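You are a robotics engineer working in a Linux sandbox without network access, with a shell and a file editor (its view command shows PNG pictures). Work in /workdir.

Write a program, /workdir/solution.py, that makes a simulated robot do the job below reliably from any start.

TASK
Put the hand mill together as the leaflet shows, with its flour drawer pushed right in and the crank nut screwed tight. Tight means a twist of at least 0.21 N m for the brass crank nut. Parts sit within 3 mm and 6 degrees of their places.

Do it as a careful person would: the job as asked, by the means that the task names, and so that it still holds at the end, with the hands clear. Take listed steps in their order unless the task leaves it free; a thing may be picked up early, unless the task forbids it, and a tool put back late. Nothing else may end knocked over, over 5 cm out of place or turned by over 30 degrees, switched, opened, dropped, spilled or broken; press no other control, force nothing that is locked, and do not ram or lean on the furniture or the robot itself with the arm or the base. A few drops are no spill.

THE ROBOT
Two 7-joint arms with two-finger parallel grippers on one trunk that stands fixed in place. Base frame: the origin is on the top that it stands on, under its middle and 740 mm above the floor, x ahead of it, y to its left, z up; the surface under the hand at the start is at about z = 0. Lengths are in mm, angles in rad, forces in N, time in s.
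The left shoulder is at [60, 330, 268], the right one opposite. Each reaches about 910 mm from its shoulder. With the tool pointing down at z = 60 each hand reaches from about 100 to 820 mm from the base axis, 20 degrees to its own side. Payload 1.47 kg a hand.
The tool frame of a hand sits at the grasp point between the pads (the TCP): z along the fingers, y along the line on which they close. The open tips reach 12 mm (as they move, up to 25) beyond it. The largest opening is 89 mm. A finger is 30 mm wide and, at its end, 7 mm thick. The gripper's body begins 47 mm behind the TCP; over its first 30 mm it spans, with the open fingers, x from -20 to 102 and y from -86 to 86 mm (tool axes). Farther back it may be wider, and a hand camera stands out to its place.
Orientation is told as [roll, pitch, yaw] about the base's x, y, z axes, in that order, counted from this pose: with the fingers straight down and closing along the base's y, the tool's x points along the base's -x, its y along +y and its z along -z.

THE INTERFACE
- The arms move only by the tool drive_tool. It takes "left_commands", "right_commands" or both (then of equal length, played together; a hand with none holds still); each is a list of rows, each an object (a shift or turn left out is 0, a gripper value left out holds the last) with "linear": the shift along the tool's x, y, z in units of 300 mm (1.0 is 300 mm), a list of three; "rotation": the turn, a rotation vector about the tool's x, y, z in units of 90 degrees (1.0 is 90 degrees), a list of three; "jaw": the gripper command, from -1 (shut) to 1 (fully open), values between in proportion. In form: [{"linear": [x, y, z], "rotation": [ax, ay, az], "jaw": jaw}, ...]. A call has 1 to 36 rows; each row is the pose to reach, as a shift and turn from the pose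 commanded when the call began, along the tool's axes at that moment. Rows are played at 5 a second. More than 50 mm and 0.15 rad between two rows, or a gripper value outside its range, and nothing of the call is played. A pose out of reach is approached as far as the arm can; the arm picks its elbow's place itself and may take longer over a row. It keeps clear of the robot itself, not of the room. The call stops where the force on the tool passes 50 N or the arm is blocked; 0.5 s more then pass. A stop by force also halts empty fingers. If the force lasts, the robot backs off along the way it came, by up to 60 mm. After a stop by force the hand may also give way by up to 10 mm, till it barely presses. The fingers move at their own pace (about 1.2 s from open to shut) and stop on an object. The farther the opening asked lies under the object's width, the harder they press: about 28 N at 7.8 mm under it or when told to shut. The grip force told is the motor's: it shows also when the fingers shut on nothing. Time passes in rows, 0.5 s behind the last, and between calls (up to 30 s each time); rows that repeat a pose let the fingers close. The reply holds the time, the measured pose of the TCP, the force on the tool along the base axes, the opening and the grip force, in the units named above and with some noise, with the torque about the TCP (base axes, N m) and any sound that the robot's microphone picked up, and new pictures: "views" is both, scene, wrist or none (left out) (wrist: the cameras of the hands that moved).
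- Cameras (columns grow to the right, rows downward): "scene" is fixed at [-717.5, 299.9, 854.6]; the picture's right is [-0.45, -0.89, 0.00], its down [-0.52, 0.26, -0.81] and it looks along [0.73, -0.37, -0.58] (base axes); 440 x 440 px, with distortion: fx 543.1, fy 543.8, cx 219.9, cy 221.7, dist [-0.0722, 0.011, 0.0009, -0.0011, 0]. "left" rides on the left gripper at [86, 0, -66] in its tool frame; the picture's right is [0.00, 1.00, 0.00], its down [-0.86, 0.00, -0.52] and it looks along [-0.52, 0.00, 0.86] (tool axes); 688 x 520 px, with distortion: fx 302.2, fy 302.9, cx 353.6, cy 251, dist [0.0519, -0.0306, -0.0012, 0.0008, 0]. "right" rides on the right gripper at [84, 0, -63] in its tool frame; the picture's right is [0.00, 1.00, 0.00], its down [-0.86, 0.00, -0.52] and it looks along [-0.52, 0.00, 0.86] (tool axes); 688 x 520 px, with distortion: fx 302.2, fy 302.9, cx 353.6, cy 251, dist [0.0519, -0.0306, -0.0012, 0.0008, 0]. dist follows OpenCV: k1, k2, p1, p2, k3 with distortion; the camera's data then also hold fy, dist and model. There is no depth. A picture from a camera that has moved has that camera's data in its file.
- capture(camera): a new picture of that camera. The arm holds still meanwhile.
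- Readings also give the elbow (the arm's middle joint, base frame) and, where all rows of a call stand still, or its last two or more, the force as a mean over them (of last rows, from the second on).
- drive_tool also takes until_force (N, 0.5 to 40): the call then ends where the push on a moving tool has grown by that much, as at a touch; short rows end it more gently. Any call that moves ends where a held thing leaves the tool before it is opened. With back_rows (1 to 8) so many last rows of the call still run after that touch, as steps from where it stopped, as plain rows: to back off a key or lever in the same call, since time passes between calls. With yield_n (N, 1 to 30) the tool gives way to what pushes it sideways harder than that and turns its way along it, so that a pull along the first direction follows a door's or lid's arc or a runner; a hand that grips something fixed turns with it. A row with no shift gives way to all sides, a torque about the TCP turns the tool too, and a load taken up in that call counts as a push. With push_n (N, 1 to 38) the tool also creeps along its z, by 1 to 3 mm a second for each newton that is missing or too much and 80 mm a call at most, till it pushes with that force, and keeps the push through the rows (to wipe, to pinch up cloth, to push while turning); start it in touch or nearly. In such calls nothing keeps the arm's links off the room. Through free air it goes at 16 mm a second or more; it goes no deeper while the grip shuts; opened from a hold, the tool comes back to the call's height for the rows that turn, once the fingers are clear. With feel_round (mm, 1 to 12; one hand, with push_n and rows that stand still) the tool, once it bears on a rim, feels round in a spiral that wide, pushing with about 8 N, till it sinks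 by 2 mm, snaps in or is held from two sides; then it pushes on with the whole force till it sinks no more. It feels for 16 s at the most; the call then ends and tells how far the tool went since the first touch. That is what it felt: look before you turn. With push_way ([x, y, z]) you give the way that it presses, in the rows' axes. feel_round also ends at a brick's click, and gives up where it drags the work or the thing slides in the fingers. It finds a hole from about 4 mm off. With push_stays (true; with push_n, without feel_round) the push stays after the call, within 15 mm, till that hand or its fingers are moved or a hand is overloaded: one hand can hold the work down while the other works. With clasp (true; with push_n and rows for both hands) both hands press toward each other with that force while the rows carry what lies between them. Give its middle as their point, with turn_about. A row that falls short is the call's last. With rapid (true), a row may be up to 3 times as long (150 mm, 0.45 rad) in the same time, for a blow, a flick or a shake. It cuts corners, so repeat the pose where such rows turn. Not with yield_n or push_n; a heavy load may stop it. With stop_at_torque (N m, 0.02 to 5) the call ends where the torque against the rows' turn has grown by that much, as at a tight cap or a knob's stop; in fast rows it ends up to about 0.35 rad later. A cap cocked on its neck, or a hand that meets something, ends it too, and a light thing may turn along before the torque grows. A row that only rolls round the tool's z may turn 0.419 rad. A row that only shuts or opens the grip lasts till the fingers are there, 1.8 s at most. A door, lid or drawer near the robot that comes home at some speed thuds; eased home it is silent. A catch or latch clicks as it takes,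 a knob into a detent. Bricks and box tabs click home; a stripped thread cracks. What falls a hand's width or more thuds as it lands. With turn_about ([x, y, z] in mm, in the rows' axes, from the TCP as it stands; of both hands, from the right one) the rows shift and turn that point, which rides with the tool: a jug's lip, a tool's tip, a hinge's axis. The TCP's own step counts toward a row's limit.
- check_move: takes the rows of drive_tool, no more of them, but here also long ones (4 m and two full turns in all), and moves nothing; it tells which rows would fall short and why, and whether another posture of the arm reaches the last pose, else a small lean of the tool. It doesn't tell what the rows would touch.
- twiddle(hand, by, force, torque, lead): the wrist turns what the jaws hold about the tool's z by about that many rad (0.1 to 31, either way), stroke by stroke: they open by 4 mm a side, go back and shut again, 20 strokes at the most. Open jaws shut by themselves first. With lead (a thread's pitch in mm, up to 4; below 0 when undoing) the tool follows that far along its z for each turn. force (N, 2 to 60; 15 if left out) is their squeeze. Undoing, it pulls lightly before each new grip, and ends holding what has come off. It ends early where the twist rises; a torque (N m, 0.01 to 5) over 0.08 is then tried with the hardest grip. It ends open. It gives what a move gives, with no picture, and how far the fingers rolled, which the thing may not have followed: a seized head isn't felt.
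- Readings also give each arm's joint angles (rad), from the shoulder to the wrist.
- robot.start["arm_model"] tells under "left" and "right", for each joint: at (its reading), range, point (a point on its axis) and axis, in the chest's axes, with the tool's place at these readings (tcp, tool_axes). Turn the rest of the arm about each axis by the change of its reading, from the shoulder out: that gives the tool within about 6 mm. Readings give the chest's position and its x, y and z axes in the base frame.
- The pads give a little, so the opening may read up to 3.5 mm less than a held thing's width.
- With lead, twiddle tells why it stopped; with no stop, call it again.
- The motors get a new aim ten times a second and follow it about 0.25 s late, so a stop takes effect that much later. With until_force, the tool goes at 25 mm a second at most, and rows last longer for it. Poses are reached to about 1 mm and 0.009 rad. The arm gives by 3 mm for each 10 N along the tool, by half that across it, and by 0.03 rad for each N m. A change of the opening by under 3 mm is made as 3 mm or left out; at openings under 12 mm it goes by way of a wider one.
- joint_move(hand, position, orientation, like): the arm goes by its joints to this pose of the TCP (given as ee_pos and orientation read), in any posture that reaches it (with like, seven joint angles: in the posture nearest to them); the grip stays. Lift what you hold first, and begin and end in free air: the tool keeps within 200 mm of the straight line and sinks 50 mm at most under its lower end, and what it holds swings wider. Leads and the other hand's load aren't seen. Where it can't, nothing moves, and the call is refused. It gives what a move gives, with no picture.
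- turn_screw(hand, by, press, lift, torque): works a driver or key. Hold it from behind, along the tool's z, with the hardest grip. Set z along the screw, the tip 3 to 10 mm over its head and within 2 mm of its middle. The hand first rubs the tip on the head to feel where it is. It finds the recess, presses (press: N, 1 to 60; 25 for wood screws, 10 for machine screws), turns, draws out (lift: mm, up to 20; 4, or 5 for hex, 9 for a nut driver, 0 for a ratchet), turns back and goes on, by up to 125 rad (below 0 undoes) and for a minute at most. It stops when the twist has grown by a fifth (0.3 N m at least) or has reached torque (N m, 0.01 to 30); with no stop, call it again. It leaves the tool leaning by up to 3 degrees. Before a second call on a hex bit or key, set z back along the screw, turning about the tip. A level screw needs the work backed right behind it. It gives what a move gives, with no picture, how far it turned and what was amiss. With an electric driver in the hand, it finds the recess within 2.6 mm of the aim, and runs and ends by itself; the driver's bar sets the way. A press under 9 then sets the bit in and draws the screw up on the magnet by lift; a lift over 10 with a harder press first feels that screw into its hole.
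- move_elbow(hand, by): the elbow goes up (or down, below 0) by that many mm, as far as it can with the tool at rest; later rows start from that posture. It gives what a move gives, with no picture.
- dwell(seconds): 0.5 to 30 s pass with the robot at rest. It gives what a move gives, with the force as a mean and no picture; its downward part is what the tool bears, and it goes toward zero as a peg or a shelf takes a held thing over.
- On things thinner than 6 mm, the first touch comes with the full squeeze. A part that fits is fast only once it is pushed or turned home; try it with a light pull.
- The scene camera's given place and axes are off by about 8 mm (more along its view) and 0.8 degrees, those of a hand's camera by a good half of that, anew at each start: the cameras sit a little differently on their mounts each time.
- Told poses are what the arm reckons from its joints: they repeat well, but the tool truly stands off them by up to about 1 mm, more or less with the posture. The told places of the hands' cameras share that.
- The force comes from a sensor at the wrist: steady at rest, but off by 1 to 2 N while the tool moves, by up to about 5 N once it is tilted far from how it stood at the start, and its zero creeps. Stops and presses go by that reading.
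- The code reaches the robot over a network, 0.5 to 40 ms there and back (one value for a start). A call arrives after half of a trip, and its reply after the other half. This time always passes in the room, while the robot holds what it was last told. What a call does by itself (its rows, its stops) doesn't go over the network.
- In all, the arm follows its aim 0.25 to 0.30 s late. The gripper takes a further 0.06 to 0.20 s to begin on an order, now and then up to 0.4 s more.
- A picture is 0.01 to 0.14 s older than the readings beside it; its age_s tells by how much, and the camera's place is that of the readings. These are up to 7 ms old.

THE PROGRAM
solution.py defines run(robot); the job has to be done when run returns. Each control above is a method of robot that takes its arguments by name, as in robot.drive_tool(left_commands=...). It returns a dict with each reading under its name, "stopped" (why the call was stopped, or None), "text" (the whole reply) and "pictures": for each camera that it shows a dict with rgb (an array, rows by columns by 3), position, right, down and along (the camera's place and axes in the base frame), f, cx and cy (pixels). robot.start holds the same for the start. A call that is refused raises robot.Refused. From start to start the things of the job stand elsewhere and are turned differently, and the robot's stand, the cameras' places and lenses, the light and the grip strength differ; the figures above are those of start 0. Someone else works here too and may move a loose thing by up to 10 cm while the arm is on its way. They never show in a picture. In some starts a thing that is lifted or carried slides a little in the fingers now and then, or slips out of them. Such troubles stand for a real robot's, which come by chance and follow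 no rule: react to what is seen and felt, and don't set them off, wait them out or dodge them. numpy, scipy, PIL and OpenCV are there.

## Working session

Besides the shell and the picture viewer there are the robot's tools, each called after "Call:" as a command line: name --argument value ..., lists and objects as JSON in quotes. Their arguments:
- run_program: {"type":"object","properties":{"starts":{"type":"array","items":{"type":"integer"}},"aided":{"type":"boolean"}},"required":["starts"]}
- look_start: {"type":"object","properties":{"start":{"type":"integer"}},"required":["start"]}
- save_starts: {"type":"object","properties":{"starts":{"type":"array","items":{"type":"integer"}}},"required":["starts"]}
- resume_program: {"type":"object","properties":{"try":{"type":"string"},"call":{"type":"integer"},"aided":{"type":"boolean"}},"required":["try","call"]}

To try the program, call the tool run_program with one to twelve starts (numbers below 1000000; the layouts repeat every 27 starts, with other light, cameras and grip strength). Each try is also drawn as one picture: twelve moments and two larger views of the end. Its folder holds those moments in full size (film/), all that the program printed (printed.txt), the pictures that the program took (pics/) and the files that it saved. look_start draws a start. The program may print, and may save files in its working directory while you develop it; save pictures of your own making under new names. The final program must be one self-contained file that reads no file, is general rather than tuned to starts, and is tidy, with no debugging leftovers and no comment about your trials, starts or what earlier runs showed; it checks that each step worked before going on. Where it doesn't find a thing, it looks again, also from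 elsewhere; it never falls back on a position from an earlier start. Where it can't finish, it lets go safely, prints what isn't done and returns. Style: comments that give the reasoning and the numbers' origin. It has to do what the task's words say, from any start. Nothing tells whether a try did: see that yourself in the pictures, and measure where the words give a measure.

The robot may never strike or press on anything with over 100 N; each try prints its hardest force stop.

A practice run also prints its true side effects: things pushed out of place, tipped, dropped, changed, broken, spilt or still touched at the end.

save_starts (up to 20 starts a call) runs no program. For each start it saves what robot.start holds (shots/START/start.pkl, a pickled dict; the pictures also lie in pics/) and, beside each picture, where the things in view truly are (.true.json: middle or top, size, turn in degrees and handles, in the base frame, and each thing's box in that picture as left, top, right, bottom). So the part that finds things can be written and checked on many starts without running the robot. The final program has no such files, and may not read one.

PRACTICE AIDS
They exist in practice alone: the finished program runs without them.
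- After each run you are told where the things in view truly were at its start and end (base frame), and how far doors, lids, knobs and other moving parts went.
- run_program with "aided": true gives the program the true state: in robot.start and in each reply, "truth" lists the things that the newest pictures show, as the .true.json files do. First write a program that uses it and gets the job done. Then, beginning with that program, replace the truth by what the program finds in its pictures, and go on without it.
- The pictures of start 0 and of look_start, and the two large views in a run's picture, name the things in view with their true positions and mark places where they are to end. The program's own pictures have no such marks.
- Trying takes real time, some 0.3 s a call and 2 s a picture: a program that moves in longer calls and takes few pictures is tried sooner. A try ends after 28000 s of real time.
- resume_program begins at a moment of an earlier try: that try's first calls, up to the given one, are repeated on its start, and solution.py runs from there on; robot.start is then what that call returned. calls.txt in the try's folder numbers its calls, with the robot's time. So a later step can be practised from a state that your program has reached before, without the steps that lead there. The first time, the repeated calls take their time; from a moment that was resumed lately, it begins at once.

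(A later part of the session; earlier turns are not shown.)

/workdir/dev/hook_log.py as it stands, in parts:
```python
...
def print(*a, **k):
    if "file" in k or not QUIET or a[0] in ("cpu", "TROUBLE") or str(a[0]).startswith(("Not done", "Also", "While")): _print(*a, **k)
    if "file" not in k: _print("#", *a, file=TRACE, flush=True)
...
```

```bash
cd /workdir; python3 - <<'EOF'
import glob,json
from PIL import Image, ImageDraw
runs=sorted(glob.glob('runs/062_*'))
M=Image.new('RGB',(3*460,2*400))
for i,r in enumerate(runs):
    f=sorted(glob.glob(r+'/pics/*.png'))[-1]; im=Image.open(f).crop((120,60,580,460)); ImageDraw.Draw(im).text((5,5),r[-3:]+' '+f[-13:],fill=(255,255,0)); M.paste(im,(460*(i%3),400*(i//3)))
M.save('dev/v.png')
for r in runs:
    L=[l.split() for l in open(r+'/calls.txt')][:110]
    print(r[-3:],' '.join(f"{b[0]}{b[3][0]}{float(b[1])-float(a[1]):.1f}" for a,b in list(zip(L,L[1:]))[36:84]))
EOF
```

```text
230 38j0.9 39j0.9 40j0.9 41j0.9 42j1.0 43j0.9 44j1.0 45j0.8 46j0.8 47j0.9 48j0.8 49j0.8 50j0.8 51j0.8 52j0.8 53j0.8 54j0.8 55j0.8 56j0.8 57j0.8 58j0.8 59j0.8 60j0.8 61j0.9 62j0.8 63j0.8 64j0.8 65j0.9 66j1.1 67j1.0 68c0.0 69d0.8 70d1.7 71d2.3 72d0.8 73d3.5 74d0.9 75d1.7 76d2.0 77j1.2 78c0.0 79d0.8 80d3.3 81d4.9 82d0.7 83d1.1 84c0.0 85d1.6
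235 38d2.4 39d2.8 40d1.2 41d1.4 42j1.9 43j1.8 44j1.7 45j1.9 46d1.1 47j2.6 48j2.2 49j1.5 50j1.4 51j1.5 52j1.9 53j1.6 54c0.0 55d0.8 56d4.8 57d2.0 58d2.7 59c0.1 60j2.5 61j1.0 62j1.0 63j1.2 64j1.1 65j1.0 66j1.2 67j0.9 68j1.0 69j0.9 70c0.0 71d0.9 72d1.8 73d2.2 74d0.8 75d3.6 76d0.9 77d1.8 78d2.1 79j1.2 80c0.0 81d0.9 82d3.5 83d4.8 84d3.4 85d0.8
240 38d1.8 39d2.7 40d0.8 41d3.6 42d0.9 43d1.6 44d2.1 45j1.0 46c0.0 47d0.9 48d3.3 49d2.8 50d0.8 51d1.2 52c0.0 53d1.6 54d2.4 55j2.6 56c0.0 57j2.6 58c0.0 59j2.5 60c0.1 61j2.5 62c0.0 63d2.4 64j4.0 65c0.1 66d0.8 67d3.4 68d3.1 69d3.1 70d0.8 71d1.2 72c0.0 73j3.7 74j2.3 75j1.5 76j1.8 77j2.6 78d1.2 79j1.7 80j1.4 81j2.2 82j1.5 83c0.0 84d1.9 85j1.5
245 38d4.0 39j1.4 40c0.0 41d0.8 42d4.5 43d1.7 44d2.5 45c0.1 46j1.2 47j0.9 48j0.9 49j0.9 50j1.1 51j0.9 52j1.0 53j1.0 54j0.9 55c0.0 56d0.8 57d1.8 58d1.9 59d0.8 60d3.5 61d1.1 62d1.6 63d1.8 64j4.0 65c0.0 66d0.8 67d3.3 68d5.0 69d3.2 70d0.7 71d1.1 72c0.0 73d2.1 74j1.5 75j1.5 76c0.0 77d0.7 78d4.6 79d1.8 80d2.6 81c0.0 82j1.0 83j1.1 84j1.2 85j1.2
250 38j0.9 39j1.0 40j1.1 41c0.0 42d0.8 43d2.4 44d2.9 45d1.1 46d1.4 47d2.5 48j1.6 49j1.6 50c0.0 51d0.9 52d4.6 53d1.9 54d2.6 55c0.0 56j3.8 57j1.8 58j1.8 59c0.1 60d0.8 61d1.8 62d2.5 63d0.8 64d3.6 65d1.2 66d1.7 67d2.0 68j1.0 69c0.1 70d0.8 71d3.4 72d3.8 73d0.8 74d1.2 75c0.0 76d1.6 77d2.4 78j0.9 79c0.0 80j2.6 81c0.0 82j2.5 83c0.1 84j2.6 85c0.0
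255 38j1.0 39j0.9 40j1.0 41j1.0 42j0.9 43j1.0 44j0.9 45j1.0 46j0.9 47j0.9 48j0.9 49j0.9 50j1.0 51j0.9 52j0.9 53c0.0 54d0.9 55d1.7 56d2.6 57d0.8 58d3.6 59d0.9 60d1.8 61d2.0 62j1.8 63j1.6 64j1.7 65c0.0 66d0.8 67d3.4 68d4.7 69d3.5 70d0.7 71d1.2 72c0.0 73d2.3 74j1.6 75c0.1 76d0.7 77d4.6 78d1.9 79d2.8 80d1.6 81d3.0 82j2.6 83c0.0 84j2.6 85c0.0
```

View /workdir/dev/v.png

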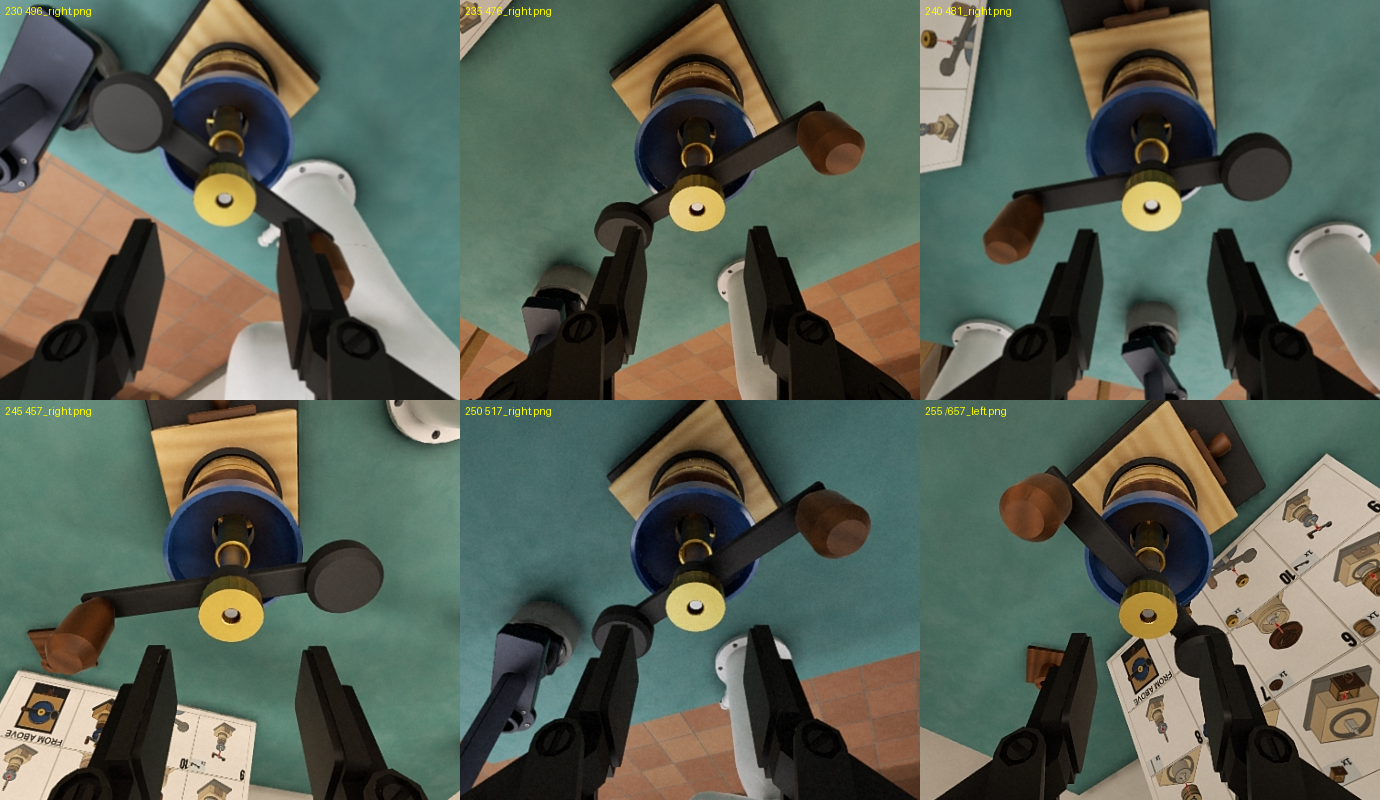

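```bash
cd /workdir && cmp solution.py dev/final_b.py && echo same && wc -l solution.py && ls runs | tail -8
```

```text
same
3029 solution.py
061_start225
061_start252
062_start230
062_start235
062_start240
062_start245
062_start250
062_start255
```

Call:
run_program --starts '[260,265,270,275,280,285]'

```text
start 260: the program ran to its end; ended at 981 s after 498 calls; force stops 0; side effects: none; picture: runs/063_start260/film.png
truly, at the start (base frame, mm): hand mill base middle [268.0, -250.0, 49.0], turned -46.0 degrees; flour drawer middle [203.0, -93.0, 20.0], turned -96.0 degrees; grey bed stone middle [591.0, -158.0, 12.0], turned 41.0 degrees; beige runner stone middle [424.0, -361.0, 20.0], turned -93.0 degrees; stone casing middle [372.0, -9.0, 33.0], turned 36.0 degrees; mill cover middle [155.0, 36.0, 14.0], turned -143.0 degrees; blue hopper middle [430.0, -166.0, 30.0], turned 106.0 degrees; drive shaft middle [675.0, -360.0, 80.0], turned -6.0 degrees; mill crank middle [347.0, 181.0, 23.0], turned -33.0 degrees; brass crank nut middle [577.0, -262.0, 9.0], turned -180.0 degrees; mill leaflet middle [654.0, 12.0, 133.0], turned -46.0 degrees
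truly, at the end (base frame, mm): hand mill base middle [268.0, -250.0, 49.0], turned -46.0 degrees; flour drawer middle [245.0, -273.0, 35.0], turned -46.0 degrees; grey bed stone middle [591.0, -158.0, 12.0], turned 41.0 degrees; beige runner stone middle [424.0, -361.0, 20.0], turned -93.0 degrees; stone casing middle [372.0, -9.0, 33.0], turned 36.0 degrees; mill cover middle [155.0, 36.0, 14.0], turned -143.0 degrees; blue hopper middle [430.0, -166.0, 30.0], turned 106.0 degrees; drive shaft middle [675.0, -360.0, 80.0], turned -6.0 degrees; mill crank middle [347.0, 181.0, 23.0], turned -33.0 degrees; brass crank nut middle [577.0, -262.0, 9.0], turned -180.0 degrees
While fitting the drawer: the drawer is not right in.
While fitting the drawer: no hand can get at the drawer.
While fitting the drawer: no hand can get at the drawer.
While fitting the drawer: no hand can get at the drawer.
While fitting the drawer: no hand can get at the drawer.
While fitting the drawer: cannot find the drawer.
While fitting the drawer: the fingers did not get round the drawer.
While fitting the drawer: no hand can get at the drawer.
Not done: drawer, bed stone, runner stone, casing, cover, hopper, shaft, crank, nut (no hand can get at the drawer).

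start 265: the program ran to its end; ended at 893 s after 462 calls; force stops 0; side effects: none; picture: runs/063_start265/film.png
truly, at the start (base frame, mm): hand mill base middle [402.0, -122.0, 49.0], turned -68.0 degrees; flour drawer middle [180.0, 76.0, 20.0], turned -145.0 degrees; grey bed stone middle [219.0, -411.0, 12.0], turned 168.0 degrees; beige runner stone middle [98.0, -100.0, 20.0], turned -102.0 degrees; stone casing middle [467.0, 82.0, 33.0], turned 32.0 degrees; mill cover middle [330.0, 225.0, 14.0], turned -159.0 degrees; blue hopper middle [240.0, -301.0, 30.0], turned 104.0 degrees; drive shaft middle [459.0, -398.0, 80.0], turned -104.0 degrees; mill crank middle [541.0, 268.0, 23.0], turned 86.0 degrees; brass crank nut middle [348.0, -356.0, 9.0], turned -82.0 degrees; shaft holder middle [459.0, -398.0, 20.0], turned -104.0 degrees; mill leaflet middle [656.0, -100.0, 133.0], turned -87.0 degrees
truly, at the end (base frame, mm): hand mill base middle [402.0, -122.0, 49.0], turned -68.0 degrees; flour drawer middle [374.0, -134.0, 35.0], turned -68.0 degrees; stone casing middle [421.0, -114.0, 95.0], turned 10.0 degrees; mill cover middle [421.0, -115.0, 135.0], turned -159.0 degrees; blue hopper middle [421.0, -115.0, 164.0], turned -148.0 degrees; drive shaft middle [421.0, -115.0, 182.0], turned -157.0 degrees; mill crank middle [423.0, -119.0, 251.0], turned -66.0 degrees; brass crank nut middle [421.0, -115.0, 248.0], turned 93.0 degrees
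While fitting the drawer: the fingers did not get round the drawer.
Done: all parts are in place, and the nut bore a twist of 0.32 N m.

start 270: the program ran to its end; ended at 800 s after 415 calls; force stops 0; side effects: none; picture: runs/063_start270/film.png
truly, at the start (base frame, mm): hand mill base middle [188.0, -224.0, 49.0], turned -126.0 degrees; flour drawer middle [121.0, -39.0, 20.0], turned 40.0 degrees; grey bed stone middle [438.0, -379.0, 12.0], turned 70.0 degrees; beige runner stone middle [271.0, -491.0, 20.0], turned -160.0 degrees; stone casing middle [255.0, 48.0, 33.0], turned 15.0 degrees; mill cover middle [48.0, 123.0, 14.0], turned -52.0 degrees; blue hopper middle [540.0, -158.0, 30.0], turned -41.0 degrees; drive shaft middle [626.0, -238.0, 80.0], turned -46.0 degrees; mill crank middle [196.0, 176.0, 23.0], turned -118.0 degrees; brass crank nut middle [302.0, -117.0, 9.0], turned -77.0 degrees; mill leaflet middle [565.0, 83.0, 133.0], turned -44.0 degrees
truly, at the end (base frame, mm): hand mill base middle [188.0, -224.0, 49.0], turned -126.0 degrees; flour drawer middle [163.0, -207.0, 35.0], turned -126.0 degrees; grey bed stone middle [204.0, -236.0, 74.0], turned -37.0 degrees; beige runner stone middle [204.0, -235.0, 106.0], turned 149.0 degrees; stone casing middle [205.0, -236.0, 95.0], turned -19.0 degrees; mill cover middle [205.0, -235.0, 135.0], turned -66.0 degrees; blue hopper middle [205.0, -235.0, 164.0], turned 27.0 degrees; drive shaft middle [204.0, -236.0, 182.0], turned -124.0 degrees; mill crank middle [203.0, -239.0, 251.0], turned -124.0 degrees; brass crank nut middle [204.0, -236.0, 248.0], turned 34.0 degrees
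Done: all parts are in place, and the nut bore a twist of 0.36 N m.

start 275: the program ran to its end; ended at 767 s after 408 calls; force stops 0; side effects: none; picture: runs/063_start275/film.png
truly, at the start (base frame, mm): hand mill base middle [393.0, -355.0, 49.0], turned 53.0 degrees; flour drawer middle [365.0, -145.0, 20.0], turned 141.0 degrees; grey bed stone middle [621.0, -371.0, 12.0], turned 1.0 degrees; beige runner stone middle [223.0, -299.0, 20.0], turned -69.0 degrees; stone casing middle [332.0, 29.0, 33.0], turned 50.0 degrees; mill cover middle [105.0, 110.0, 14.0], turned 9.0 degrees; blue hopper middle [552.0, -268.0, 30.0], turned -43.0 degrees; drive shaft middle [707.0, -301.0, 80.0], turned -59.0 degrees; mill crank middle [258.0, 254.0, 23.0], turned -56.0 degrees; brass crank nut middle [476.0, -176.0, 9.0], turned -67.0 degrees; mill leaflet middle [623.0, 28.0, 133.0], turned -44.0 degrees
truly, at the end (base frame, mm): hand mill base middle [393.0, -355.0, 49.0], turned 53.0 degrees; flour drawer middle [416.0, -373.0, 35.0], turned 53.0 degrees; grey bed stone middle [377.0, -342.0, 74.0], turned -39.0 degrees; beige runner stone middle [376.0, -343.0, 106.0], turned -36.0 degrees; stone casing middle [376.0, -343.0, 95.0], turned 12.0 degrees; mill cover middle [376.0, -343.0, 135.0], turned -73.0 degrees; blue hopper middle [376.0, -343.0, 164.0], turned -55.0 degrees; drive shaft middle [376.0, -343.0, 182.0], turned -38.0 degrees; mill crank middle [379.0, -339.0, 251.0], turned 53.0 degrees; brass crank nut middle [376.0, -343.0, 248.0], turned -106.0 degrees
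Done: all parts are in place, and the nut bore a twist of 0.31 N m.

start 280: the program ran to its end; ended at 767 s after 406 calls; force stops 0; side effects: none; picture: runs/063_start280/film.png
truly, at the start (base frame, mm): hand mill base middle [412.0, -104.0, 49.0], turned 140.0 degrees; flour drawer middle [254.0, -284.0, 20.0], turned -134.0 degrees; grey bed stone middle [489.0, -548.0, 12.0], turned 53.0 degrees; beige runner stone middle [377.0, -313.0, 20.0], turned 64.0 degrees; stone casing middle [303.0, 44.0, 33.0], turned -63.0 degrees; mill cover middle [206.0, -54.0, 14.0], turned -175.0 degrees; blue hopper middle [560.0, -232.0, 30.0], turned 60.0 degrees; drive shaft middle [673.0, -323.0, 80.0], turned -53.0 degrees; mill crank middle [97.0, 109.0, 23.0], turned -97.0 degrees; brass crank nut middle [551.0, -470.0, 9.0], turned -54.0 degrees; mill leaflet middle [652.0, -13.0, 133.0], turned -51.0 degrees; shaft holder middle [673.0, -323.0, 20.0], turned -53.0 degrees
truly, at the end (base frame, mm): hand mill base middle [412.0, -105.0, 49.0], turned 140.0 degrees; flour drawer middle [431.0, -82.0, 35.0], turned 140.0 degrees; beige runner stone middle [399.0, -121.0, 106.0], turned 53.0 degrees; stone casing middle [399.0, -121.0, 95.0], turned -58.0 degrees; mill cover middle [399.0, -120.0, 135.0], turned -125.0 degrees; blue hopper middle [399.0, -121.0, 164.0], turned 95.0 degrees; drive shaft middle [399.0, -121.0, 182.0], turned -41.0 degrees; mill crank middle [395.0, -118.0, 251.0], turned 141.0 degrees; brass crank nut middle [399.0, -121.0, 248.0], turned -148.0 degrees
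Done: all parts are in place, and the nut bore a twist of 0.33 N m.

start 285: the program ran to its end; ended at 988 s after 519 calls; force stops 0; side effects: none; picture: runs/063_start285/film.png
truly, at the start (base frame, mm): hand mill base middle [291.0, -272.0, 49.0], turned -62.0 degrees; flour drawer middle [213.0, -102.0, 20.0], turned -49.0 degrees; grey bed stone middle [528.0, -288.0, 12.0], turned -152.0 degrees; beige runner stone middle [433.0, -410.0, 20.0], turned -40.0 degrees; stone casing middle [360.0, 35.0, 33.0], turned -100.0 degrees; mill cover middle [141.0, -37.0, 14.0], turned 141.0 degrees; blue hopper middle [589.0, -187.0, 30.0], turned -166.0 degrees; drive shaft middle [693.0, -387.0, 80.0], turned -56.0 degrees; brass crank nut middle [511.0, -381.0, 9.0], turned -14.0 degrees; mill leaflet middle [625.0, 39.0, 133.0], turned -45.0 degrees; shaft holder middle [693.0, -387.0, 20.0], turned -56.0 degrees
truly, at the end (base frame, mm): hand mill base middle [291.0, -272.0, 49.0], turned -62.0 degrees; flour drawer middle [264.0, -285.0, 35.0], turned -62.0 degrees; stone casing middle [309.0, -263.0, 95.0], turned -93.0 degrees; mill cover middle [309.0, -262.0, 135.0], turned -169.0 degrees; blue hopper middle [309.0, -263.0, 164.0], turned -178.0 degrees; drive shaft middle [309.0, -263.0, 182.0], turned -64.0 degrees; mill crank middle [311.0, -267.0, 251.0], turned -61.0 degrees; brass crank nut middle [309.0, -263.0, 248.0], turned -86.0 degrees
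While fitting the shaft: the shaft slipped out of the fingers.
Done: all parts are in place, and the nut bore a twist of 0.32 N m.
```

```bash
cd /workdir && ls runs/063_start260 runs/063_start260/pics | head -150 && cat runs/063_start260/printed.txt
```

```text
runs/063_start260:
calls.txt
film
film.png
pics
printed.txt
solution.py

runs/063_start260/pics:
000_left.json
000_left.png
000_right.json
000_right.png
000_scene.json
000_scene.png
003_right.json
003_right.png
006_right.json
006_right.png
008_right.json
008_right.png
011_right.json
011_right.png
012_left.json
012_left.png
014_left.json
014_left.png
017_left.json
017_left.png
019_left.json
019_left.png
029_right.json
029_right.png
035_right.json
035_right.png
047_right.json
047_right.png
060_right.json
060_right.png
069_right.json
069_right.png
073_right.json
073_right.png
075_right.json
075_right.png
077_right.json
077_right.png
080_right.json
080_right.png
082_right.json
082_right.png
086_right.json
086_right.png
088_right.json
088_right.png
090_right.json
090_right.png
093_right.json
093_right.png
097_right.json
097_right.png
099_right.json
099_right.png
101_right.json
101_right.png
103_right.json
103_right.png
107_right.json
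107_right.png
109_right.json
109_right.png
111_right.json
111_right.png
113_right.json
113_right.png
116_right.json
116_right.png
118_right.json
118_right.png
120_right.json
120_right.png
122_right.json
122_right.png
125_right.json
125_right.png
127_right.json
127_right.png
129_right.json
129_right.png
131_right.json
131_right.png
135_right.json
135_right.png
137_right.json
137_right.png
139_right.json
139_right.png
141_right.json
141_right.png
144_right.json
144_right.png
146_right.json
146_right.png
148_right.json
148_right.png
150_right.json
150_right.png
154_right.json
154_right.png
156_right.json
156_right.png
158_right.json
158_right.png
160_right.json
160_right.png
164_right.json
164_right.png
166_right.json
166_right.png
168_right.json
168_right.png
170_right.json
170_right.png
173_right.json
173_right.png
176_right.json
176_right.png
178_right.json
178_right.png
180_right.json
180_right.png
182_right.json
182_right.png
184_right.json
184_right.png
186_right.json
186_right.png
189_right.json
189_right.png
191_right.json
191_right.png
193_right.json
193_right.png
195_right.json
195_right.png
197_right.json
197_right.png
200_right.json
200_right.png
202_right.json
While fitting the drawer: the drawer is not right in.
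While fitting the drawer: no hand can get at the drawer.
While fitting the drawer: no hand can get at the drawer.
While fitting the drawer: no hand can get at the drawer.
While fitting the drawer: no hand can get at the drawer.
While fitting the drawer: cannot find the drawer.
While fitting the drawer: the fingers did not get round the drawer.
While fitting the drawer: no hand can get at the drawer.
Not done: drawer, bed stone, runner stone, casing, cover, hopper, shaft, crank, nut (no hand can get at the drawer).
```

View /workdir/runs/063_start260/film.png

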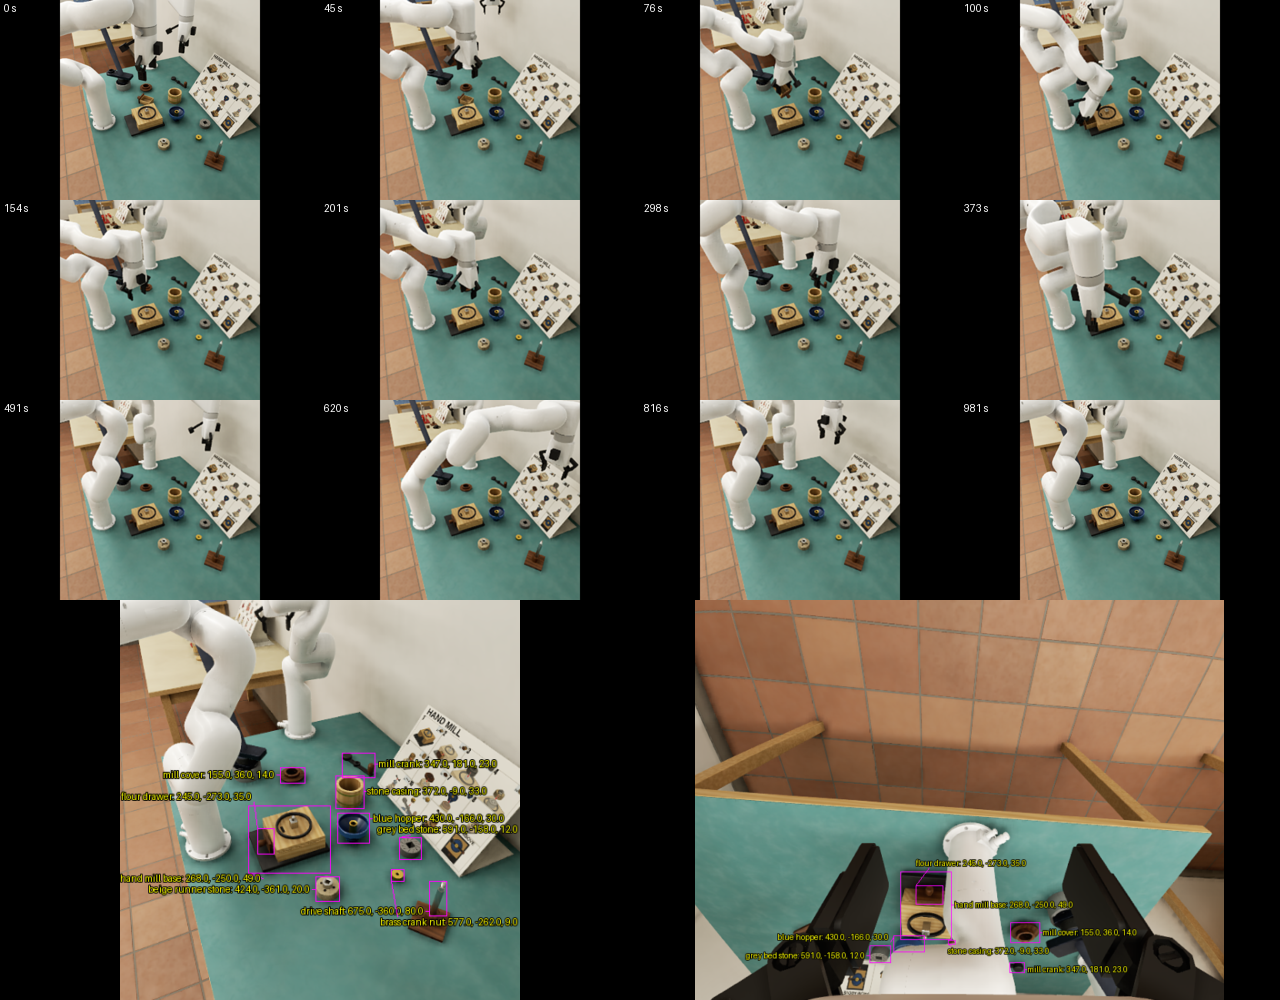

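```bash
cd /workdir && ls -la dev/src && grep -n "drawer" solution.py | head -150
```

```text
total 188
drwxr-xr-x  2 agent agent  4096 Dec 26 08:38 .
drwxr-xr-x 21 agent agent  4096 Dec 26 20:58 ..
-rw-r--r--  1 agent agent  5758 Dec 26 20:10 00_head.py
-rw-r--r--  1 agent agent  7509 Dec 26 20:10 10_kin.py
-rw-r--r--  1 agent agent  7040 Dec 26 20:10 20_parts.py
-rw-r--r--  1 agent agent  7096 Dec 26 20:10 22_mill.py
-rw-r--r--  1 agent agent  6769 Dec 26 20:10 30_view.py
-rw-r--r--  1 agent agent  7335 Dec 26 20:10 32_fit.py
-rw-r--r--  1 agent agent  5458 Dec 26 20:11 34_find.py
-rw-r--r--  1 agent agent  8882 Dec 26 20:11 36_hunt.py
-rw-r--r--  1 agent agent 21224 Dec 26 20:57 40_move.py
-rw-r--r--  1 agent agent 18521 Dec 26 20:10 50_room.py
-rw-r--r--  1 agent agent  9742 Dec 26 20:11 55_plan.py
-rw-r--r--  1 agent agent  8021 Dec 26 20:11 57_right.py
-rw-r--r--  1 agent agent 45432 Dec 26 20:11 60_job.py
475:    Each has its origin at its foot, on the mill's axis; the drawer's lies at the foot of its
476:    front's inner face. The base's and the drawer's fronts look along -y, the crank's knob along x.
487:        Thing("drawer",
543:    "drawer": ([rectangle(-28, 28, 0, 70, 0, sides=(1, 2, 3)), rectangle(-30.6, 30.6, -7.6, 0, 0, sides=(0, 1, 3)),
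1495:SEARCH_ORDER = ["leaflet", "base", "casing", "hopper", "holder", "cover", "drawer", "runner stone",
1781:        for name in ("base", "casing", "drawer", "cover", "runner stone", "bed stone", "crank", "nut"):
2015:    "drawer": [(56, (0, y, 15), X) for y in (17, 55)] + [(78, (x, 31, 15), Y) for x in (22, -22)]
2140:PUSHING = 12.0  # the fingers' opening as they push the drawer: they then straddle its knob's top
2191:    DrawerStep("drawer", [Grip(56, 70, tips, 0.4, (0, y), SIDES) for tips, y in ((8, 19), (8, 29), (14, 19))],
2205:    "drawer": [Grip(4, 26, 10, 0.4, (x, 36), SIDES) for x in (26, -26)] + [Grip(4, 26, 10, 0.4, (0, 68), ENDS)],
2210:SPARING_GRIPS = {"drawer": [Grip(56, 70, 8, 0.4, (0, 55), SIDES)],
2217:    """The tool's pose, in the drawer's axes, with the fingers' edges on its front. lean: toward the
2249:        self.near_misses = 0  # how often the drawer has stopped close to its place
2316:        for spot in self.planner.free_spots(thing, ends[1:] * (step.name == "drawer")) * (step.name != "shaft"):
2605:    def fit_drawer(self, arm, step):
2611:        # The slot leaves the drawer about as much room as the camera may be off by.
2619:        raise Trouble("the drawer caught on its slot")
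2621:    def go_to_push(self, drawer):
2624:        start, end = (inverse(self.mill.pose) @ drawer.pose)[1, 3] - 6, DrawerStep.HOME[1, 3] - 3
2630:            plan = self.planner.clearance(arm, PUSHING, skip=["drawer"]).best_posture(way)
2639:        raise Trouble("no hand can push the drawer")
2641:    def push_drawer(self, drawer):
2642:        arm, way = self.go_to_push(drawer)
2648:            raise Trouble("the fingers met something in front of the drawer", drawer)
2659:        drawer.pose = home @ upright(y=min(beyond, 0))
2660:        seen = self.room.measure([view], drawer, deviations=[1, 3, 1, 0.005, 0.005, 0.01])
2661:        # Either measure may be 2 mm off; a drawer that keeps stopping that near is at its stop.
2664:        if not (abs(beyond - 1) < 1.5 + doubt or (seen and apart(drawer.pose, home) < doubt)):
2665:            raise Trouble("the drawer is not right in", None if seen else drawer)
2666:        drawer.pose = home
2854:        when it is lifted; that step is then to do again. The drawer cannot be hit, and the shaft
2980:            (self.fit_drawer if step.name == "drawer" else self.fit_part)(arm, step)
2988:            if step.name == "drawer":
2989:                self.push_drawer(thing)
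```

```bash
cd /workdir && sed -n 2135,2262p solution.py
```

```text
# The job
# ---------------------------------------------------------------------------------------------
TOUCH = 5.0  # N: well over the sensor's error in motion, well under the 14 N at which parts slide
CREEP = 1.2  # mm a row; a stop then comes 1.5 mm late, which is 5 N more
SEATED = 3.0  # a part that catches on a rim stays 7 mm high at least
PUSHING = 12.0  # the fingers' opening as they push the drawer: they then straddle its knob's top
TIGHT = 0.21  # N m, as the task asks
PITCH = 1.25  # of the nut's thread
FASTEST_ROLL = 0.41  # a row may roll the tool by 0.419 at most
NUT_DOWN = 239.5  # the height of its foot on the crank's hub
# Between the pads a part may slide and nod, but hardly move across them or turn otherwise.
IN_FINGERS = [2.5, 0.3, 5.0, 0.004, 0.06, 0.015]
IN_OTHER_FINGERS = [2.5, 1.5, 2.5, 0.008, 0.05, 0.015]  # each arm stands up to 1 mm off its readings


class Step:
    """A part that is lowered onto the mill's axis."""

    def __init__(self, name, grips, host, seat, entry, seats=TURNS, square=-np.inf):
        """host: the part that centres it. seat: its foot's height when home; entry: the height at
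        which it may first touch. seats: how many turns of it fit. square: how deep a square goes
        into its socket."""
        self.name, self.grips, self.host = name, grips, host
        self.seat, self.entry, self.turns, self.square = seat, entry, equal_turns(seats), square

    def way(self, host):
        """The part's poses in the base's axes, from where it hovers to where it is let go."""
        slide = 34 if self.name in ("casing", "shaft") else 18  # how far it may slide and still be held
        return [host @ upright(z=z) for z in (max(self.entry + slide, self.seat + 45), self.seat)]

    def is_on_rim(self, short):
        """For a part that has stopped so far over its seat."""
        return short > self.entry - self.seat - 2

    def is_on(self, pose):
        """Whether the part, at this pose in the base's axes, is on its seat. The crank rocks on its
        square by 5 degrees till the nut is down; the nut is on anywhere along its thread."""
        low, high = (NUT_DOWN, self.seat + 1.5) if self.name == "nut" else (self.seat, self.seat)
        return (np.hypot(*pose[:2, 3]) < 6 and low - 4.5 < pose[2, 3] < high + SEATED
                and pose[2, 2] > np.cos(0.15 if self.host == "shaft" else 0.08))


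class DrawerStep(Step):
    HOME = upright(0, -70.2, 15)

    def way(self, host):
        """It is set on the apron, 3 mm short of the slot, and taken in as far as the fingers allow."""
        return [upright(0, -143, 65), upright(0, -143, self.seat), upright(0, -126, self.seat)]

    def is_on(self, pose):
        """Deep in the slot, too little of it shows for a close measure; but there it cannot be askew."""
        doubt = 2.5 if pose[1, 3] > -122 else 1
        return is_near(pose, upright(0, np.clip(pose[1, 3], -134, -70), self.seat), 4.5 * doubt, 0.1 * doubt)


STEPS = [
    DrawerStep("drawer", [Grip(56, 70, tips, 0.4, (0, y), SIDES) for tips, y in ((8, 19), (8, 29), (14, 19))],
               "base", 15, 15, 1),
    Step("bed stone", [Grip(58, 74, 10, 0.4)], "base", 62, 98, 4, 22),
    Step("runner stone", [Grip(58, 74, 3, 0.6)], "base", 86, 98),
    Step("casing", [Grip(84, OPEN, 32, 0.4)], "base", 62, 126),
    Step("cover", [Grip(54, 70, 16, 0.2)], "casing", 121, 128),
    Step("hopper", [Grip(22.4, 32, 38, 0.4)], "cover", 134, 148),
    Step("shaft", [Grip(14.2, 34, 100, 0.6)], "runner stone", 110, 194, 4, 16),
    Step("crank", [Grip(25, 40, 1.5, 0.2, turns=ENDS)], "shaft", 228, 254, 4, 11),
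    Step("nut", [Grip(29.5, 44, 3, 0.0)], "shaft", 247, 254)]
ON_NUT = STEPS[-1].grips[0]

# Further grips, good enough for moving a part on the table.
SPARE_GRIPS = {
    "drawer": [Grip(4, 26, 10, 0.4, (x, 36), SIDES) for x in (26, -26)] + [Grip(4, 26, 10, 0.4, (0, 68), ENDS)],
    "cover": [Grip(84, OPEN, 2, 0.6)],
    "crank": [Grip(22, 40, 16, 0.6, (70, 0)), Grip(35, 50, 1.5, 0.6, (-55, 0), ENDS)],
    "nut": [Grip(29.5, 44, 2, 0.6)]}
# And those that leave room for another hand's fingers.
SPARING_GRIPS = {"drawer": [Grip(56, 70, 8, 0.4, (0, 55), SIDES)],
                 "bed stone": [Grip(58, 74, 15, 0.2)], "runner stone": [Grip(58, 74, 13, 0.2)],
                 "casing": [Grip(84, OPEN, 48, 0.2)], "nut": [Grip(29.5, 44, tips, 0.0) for tips in (8, 12.5)]}
SHAFT_BY_FOOT = Grip(14.2, 34, -49, 0.2, frame=DOWN)


def pushing(turn, lean):
    """The tool's pose, in the drawer's axes, with the fingers' edges on its front. lean: toward the
    mill. The front is 8 mm thick and 39 mm high; the knob reaches up to 29 mm. At any lean the
    front's top is 8 mm along the fingers, or they would slide on it and lift it as they straighten."""
    lean *= 1 if turn == SIDES[0] else -1
    tool = Grip(PUSHING, PUSHING, 39 - 8 * np.cos(lean), lean).tool(turn, lean)
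    edges = product((FINGER_HALF_WIDTH, -FINGER_HALF_WIDTH), [0], finger_reach(PUSHING) - np.arange(40))
    edges = carried(tool, np.array(list(edges)))
    return upright(y=-edges[edges[:, 2] < 39, 1].max() - 8) @ tool


def turning(posture):
    """The postures of an arm whose hand turns all round."""
    postures = np.tile(posture, (13, 1))
    postures[:, 6] = np.linspace(-3, 3, 13)
    return postures


def turns_on_table(thing):
    return equal_turns(1 if thing.symmetry == 1 else TURNS)


class Job:
    def __init__(self, robot):
        self.room = Room(robot)
        self.planner = Planner(self.room)
        self.things = self.room.things
        self.mill = self.things["base"]  # it takes in each part that is home
        self.shaft = self.things["shaft"]
        self.fitted = {"base": np.eye(4)}  # the poses of those parts' tops, in the base's axes
        self.left = list(STEPS)
        self.mill_missed_at = []  # during the present step
        self.top_in_doubt = False  # whether the part that was fitted last may have come off
        self.near_misses = 0  # how often the drawer has stopped close to its place
        self.over_nut = None  # the posture from which the nut is worked
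        self.twist = 0.0  # what the nut bore last

    # --- Planning ----------------------------------------------------------------------------

    def way_in(self, step):
        """The host tells where the mill's axis lies for a part, and how its square is turned."""
        top = self.fitted[step.host]
        return [self.mill.pose @ pose for pose in step.way(upright(*top[:2, 3], 0, yaw_of(top)))]

    def plan(self, step):
        thing = self.things[step.name]
        suits = self.can_screw if step.name == "nut" else None
```

```bash
cd /workdir && sed -n 2600,2670p solution.py; echo ......; sed -n 2935,3029p solution.py
```

```text
        rocks = 0.06 if step.name == "crank" else 1e-3
        deviations = [2, 2, 0.3 if thing is self.shaft else 3, rocks, rocks, 0.1]
        if not self.room.measure([view], thing, [moves(3, 3, step=1)], deviations, least=GLIMPSED):
            raise Trouble(f"the {step.name} is not seen on its seat", thing)

    def fit_drawer(self, arm, step):
        above, on_apron, inside = self.take_aim(arm, step, self.bring_to_mill(arm, step))
        arm.go(above)
        arm.go(raised(on_apron, 6), 8)
        arm.straight(raised(on_apron, -3), 0.8, until_force=3)
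        height = arm.tool[2, 3] + 0.7 - on_apron[2, 3]
        # The slot leaves the drawer about as much room as the camera may be off by.
        for aside, up in ((0, 0), (1.2, 0), (-1.2, 0), (0, 1), (0, -0.8)):
            nudge = pose_of(self.mill.pose[:3, :3] @ [aside, 0, height + up])
            arm.go(nudge @ on_apron)
            if arm.straight(nudge @ inside, CREEP, until_force=TOUCH):
                self.let_go(arm, 60)
                return
            arm.go(nudge @ on_apron, 4)
        raise Trouble("the drawer caught on its slot")

    def go_to_push(self, drawer):
        """Tells the arm and its way. Where the robot's own body stands close before the mill, the
        hand begins leaning further over the mill and straightens up as it pushes."""
        start, end = (inverse(self.mill.pose) @ drawer.pose)[1, 3] - 6, DrawerStep.HOME[1, 3] - 3
        options = []
        for further, arm, lean, turn in product((0, 0.2, 0.4), self.room.arms, (0, 0.2, -0.2, 0.4, -0.4), SIDES):
            stations = [(start, 70, lean + further), (start, 15, lean + further),
                        (max(start, end - 9), 15, lean), (end, 15, lean)]
            way = [self.mill.pose @ upright(0, y, z) @ pushing(turn, each) for y, z, each in stations]
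            plan = self.planner.clearance(arm, PUSHING, skip=["drawer"]).best_posture(way)
            if plan:
                cost = plan[0] + 3 * abs(lean) + 10 * further + 0.5 * joint_distance(arm.q, plan[1])
                options.append((cost, arm, plan[1], way))
        for _, arm, posture, way in sorted(options, key=first):
            self.room.make_way_for(arm)
            arm.grip(PUSHING)
            if arm.try_travel(posture):
                return arm, way
        raise Trouble("no hand can push the drawer")

    def push_drawer(self, drawer):
        arm, way = self.go_to_push(drawer)
        before = self.mill.pose
        self.measure_mill(arm.look())
        way = [self.mill.pose @ inverse(before) @ pose for pose in way]
        arm.go(way[0])
        if not arm.straight(way[1], 4, until_force=TOUCH):
            raise Trouble("the fingers met something in front of the drawer", drawer)
        inward = self.mill.pose[:3, 1]
        if arm.straight(way[2], 2 * CREEP, until_force=TOUCH):
            arm.straight(pose_of(10 * inward) @ way[3], CREEP, until_force=TOUCH)
        stopped_at, end = arm.tool, inverse(self.mill.pose) @ way[3]
        arm.go(pose_of(-6 * inward) @ arm.aim)
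        arm.go(raised(arm.aim, 55))
        view = arm.look()
        self.measure_mill(view)
        beyond = (inverse(self.mill.pose) @ stopped_at - end)[1, 3] - 3
        home = self.mill.pose @ DrawerStep.HOME
        drawer.pose = home @ upright(y=min(beyond, 0))
        seen = self.room.measure([view], drawer, deviations=[1, 3, 1, 0.005, 0.005, 0.01])
        # Either measure may be 2 mm off; a drawer that keeps stopping that near is at its stop.
        doubt = 1.5 + 0.7 * self.near_misses
        self.near_misses += abs(beyond) < 8
        if not (abs(beyond - 1) < 1.5 + doubt or (seen and apart(drawer.pose, home) < doubt)):
            raise Trouble("the drawer is not right in", None if seen else drawer)
        drawer.pose = home

    # --- The nut -----------------------------------------------------------------------------

    def look_at_nut(self, arm, wrist):
......
                self.put_down(arm, self.spots_for(arm.load))

    def give_up(self, trouble):
        print(f"Not done: {', '.join(step.name for step in self.left)} ({trouble}).")
        for arm in self.room.arms:
            try:
                if arm.load:
                    self.put_down(arm, self.spots_for(arm.load))
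                arm.rise(150)
            except Trouble as further:
                print(f"Also, {further}.")

    # --- The whole ---------------------------------------------------------------------------

    def fetch(self, step):
        """Gets the step's part into a hand, or does something else that is needed for that."""
        thing = self.things[step.name]
        for arm in self.room.arms:
            if arm.load:
                self.put_down(arm, self.spots_for(arm.load))
        if self.top_in_doubt and not any(self.is_in_the_way(self.things[each.name]) for each in self.left):
            self.check_top()
        plan = self.plan(step)
        move = (not plan or plan.cost > 2 * EASY) and self.prepare(step, plan)
        if move:
            moved, plan, spot = move
            if self.pick(moved, plan):
                self.put_down(plan.arm, [spot] + self.spots_for(moved))
        elif plan:
            self.pick(thing, plan)
        else:
            if thing.fallen:
                self.drag_clear(thing)
            raise Trouble(f"no hand can get at the {step.name}", thing if thing.fallen else None)

    def is_in_the_way(self, thing):
        return thing.held or (self.room.place_of(thing)[2] > 40 and self.from_axis(thing) < 90)

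    def advance(self):
        """Does what comes next. A part that is not yet due, but lies on the mill, is put aside first."""
        step = next((each for each in self.left[1:] if self.is_in_the_way(self.things[each.name])), self.left[0])
        thing, due = self.things[step.name], step is self.left[0]
        arm = self.room.holder_of(thing)
        if arm and due and not self.top_in_doubt and arm.hold in step.grips and tilt_of(thing.in_hand) < 0.85:
            thing.fallen = False
            (self.fit_drawer if step.name == "drawer" else self.fit_part)(arm, step)
        elif arm and thing.fallen and not can_stand_up(thing, arm.hold, inverse(thing.in_hand)):
            self.hand_over(arm, step)
        elif arm:
            self.put_down(arm, self.spots_for(thing))
        elif not (due and step.is_on(inverse(self.mill.pose) @ thing.pose)):
            self.fetch(step)
        else:
            if step.name == "drawer":
                self.push_drawer(thing)
            elif step.name == "nut":
                self.finish_nut()
            if step.name not in ("crank", "nut"):
                self.take_in(thing)
            self.left.remove(step)

    def persist(self, step):
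        """A step takes three rounds if all goes well."""
        troubles, lost = [], []
        self.planner.failed.clear()
        self.mill_missed_at.clear()
        for _ in range(60):
            try:
                if lost:
                    self.recover(lost)
                self.advance()
            except Trouble as trouble:
                print(f"While fitting the {step.name}: {trouble}.")
                troubles.append(str(trouble))
                lost.append(trouble.lost)
                if troubles.count(str(trouble)) > 4:
                    raise
            if step not in self.left:
                return
        raise Trouble(f"there was no getting on with the {step.name}")

    def run(self):
        try:
            self.room.survey()
            for step in STEPS:
                self.persist(step)
            print(f"Done: all parts are in place, and the nut bore a twist of {self.twist:.2f} N m.")
        except Exception as trouble:  # Whatever ends the job, no part may be left in a hand.
            self.give_up(trouble)
        for arm in self.room.arms:
            arm.try_travel(arm.home)


def run(robot):
    Job(robot).run()
```

```bash
cd /workdir && sed -n 20,72p runs/063_start260/calls.txt | cut -c1-260; grep -n "class Trouble" -A14 solution.py
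```

```text
20 50.7 s joint_move
21 52.1 s drive_tool
22 58.2 s joint_move
23 58.2 s capture
24 59.0 s drive_tool
25 63.5 s drive_tool
26 65.4 s drive_tool
27 67.9 s drive_tool
28 67.9 s capture
29 69.8 s joint_move
30 70.8 s joint_move
31 72.3 s joint_move
32 74.0 s joint_move
33 75.7 s joint_move
34 77.5 s joint_move
35 79.2 s joint_move
36 80.1 s joint_move
37 80.1 s capture
38 80.9 s drive_tool
39 82.9 s drive_tool
40 85.5 s drive_tool
41 86.3 s drive_tool
42 89.8 s drive_tool
43 90.9 s drive_tool
44 92.7 s drive_tool
45 95.0 s drive_tool
46 96.0 s joint_move
47 96.0 s capture
48 96.8 s drive_tool
49 100.4 s drive_tool
50 104.9 s drive_tool
51 107.0 s drive_tool
52 107.8 s drive_tool
53 108.9 s drive_tool
54 108.9 s capture
55 110.5 s drive_tool
56 112.8 s drive_tool
57 112.8 s capture
58 115.9 s joint_move
59 115.9 s capture
60 118.5 s joint_move
61 118.5 s capture
62 121.0 s joint_move
63 121.0 s capture
64 123.5 s joint_move
65 123.5 s capture
66 154.2 s drive_tool
67 156.6 s drive_tool
68 156.6 s capture
69 159.1 s joint_move
70 159.1 s capture
71 161.6 s joint_move
72 161.6 s capture
18:class Trouble(Exception):
19-    """A step did not work out; the text says what was seen or felt."""
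20-
21-    def __init__(self, text, lost=None):
22-        """lost: a thing that may not be where it was taken to be."""
23-        super().__init__(text)
24-        self.lost = lost
25-
26-
27-# ---------------------------------------------------------------------------------------------
28-# Poses and solids
29-# ---------------------------------------------------------------------------------------------
30-
31-def axis_turn(angle, i, j):
32-    """Rotation matrices that turn axis i toward axis j."""
```

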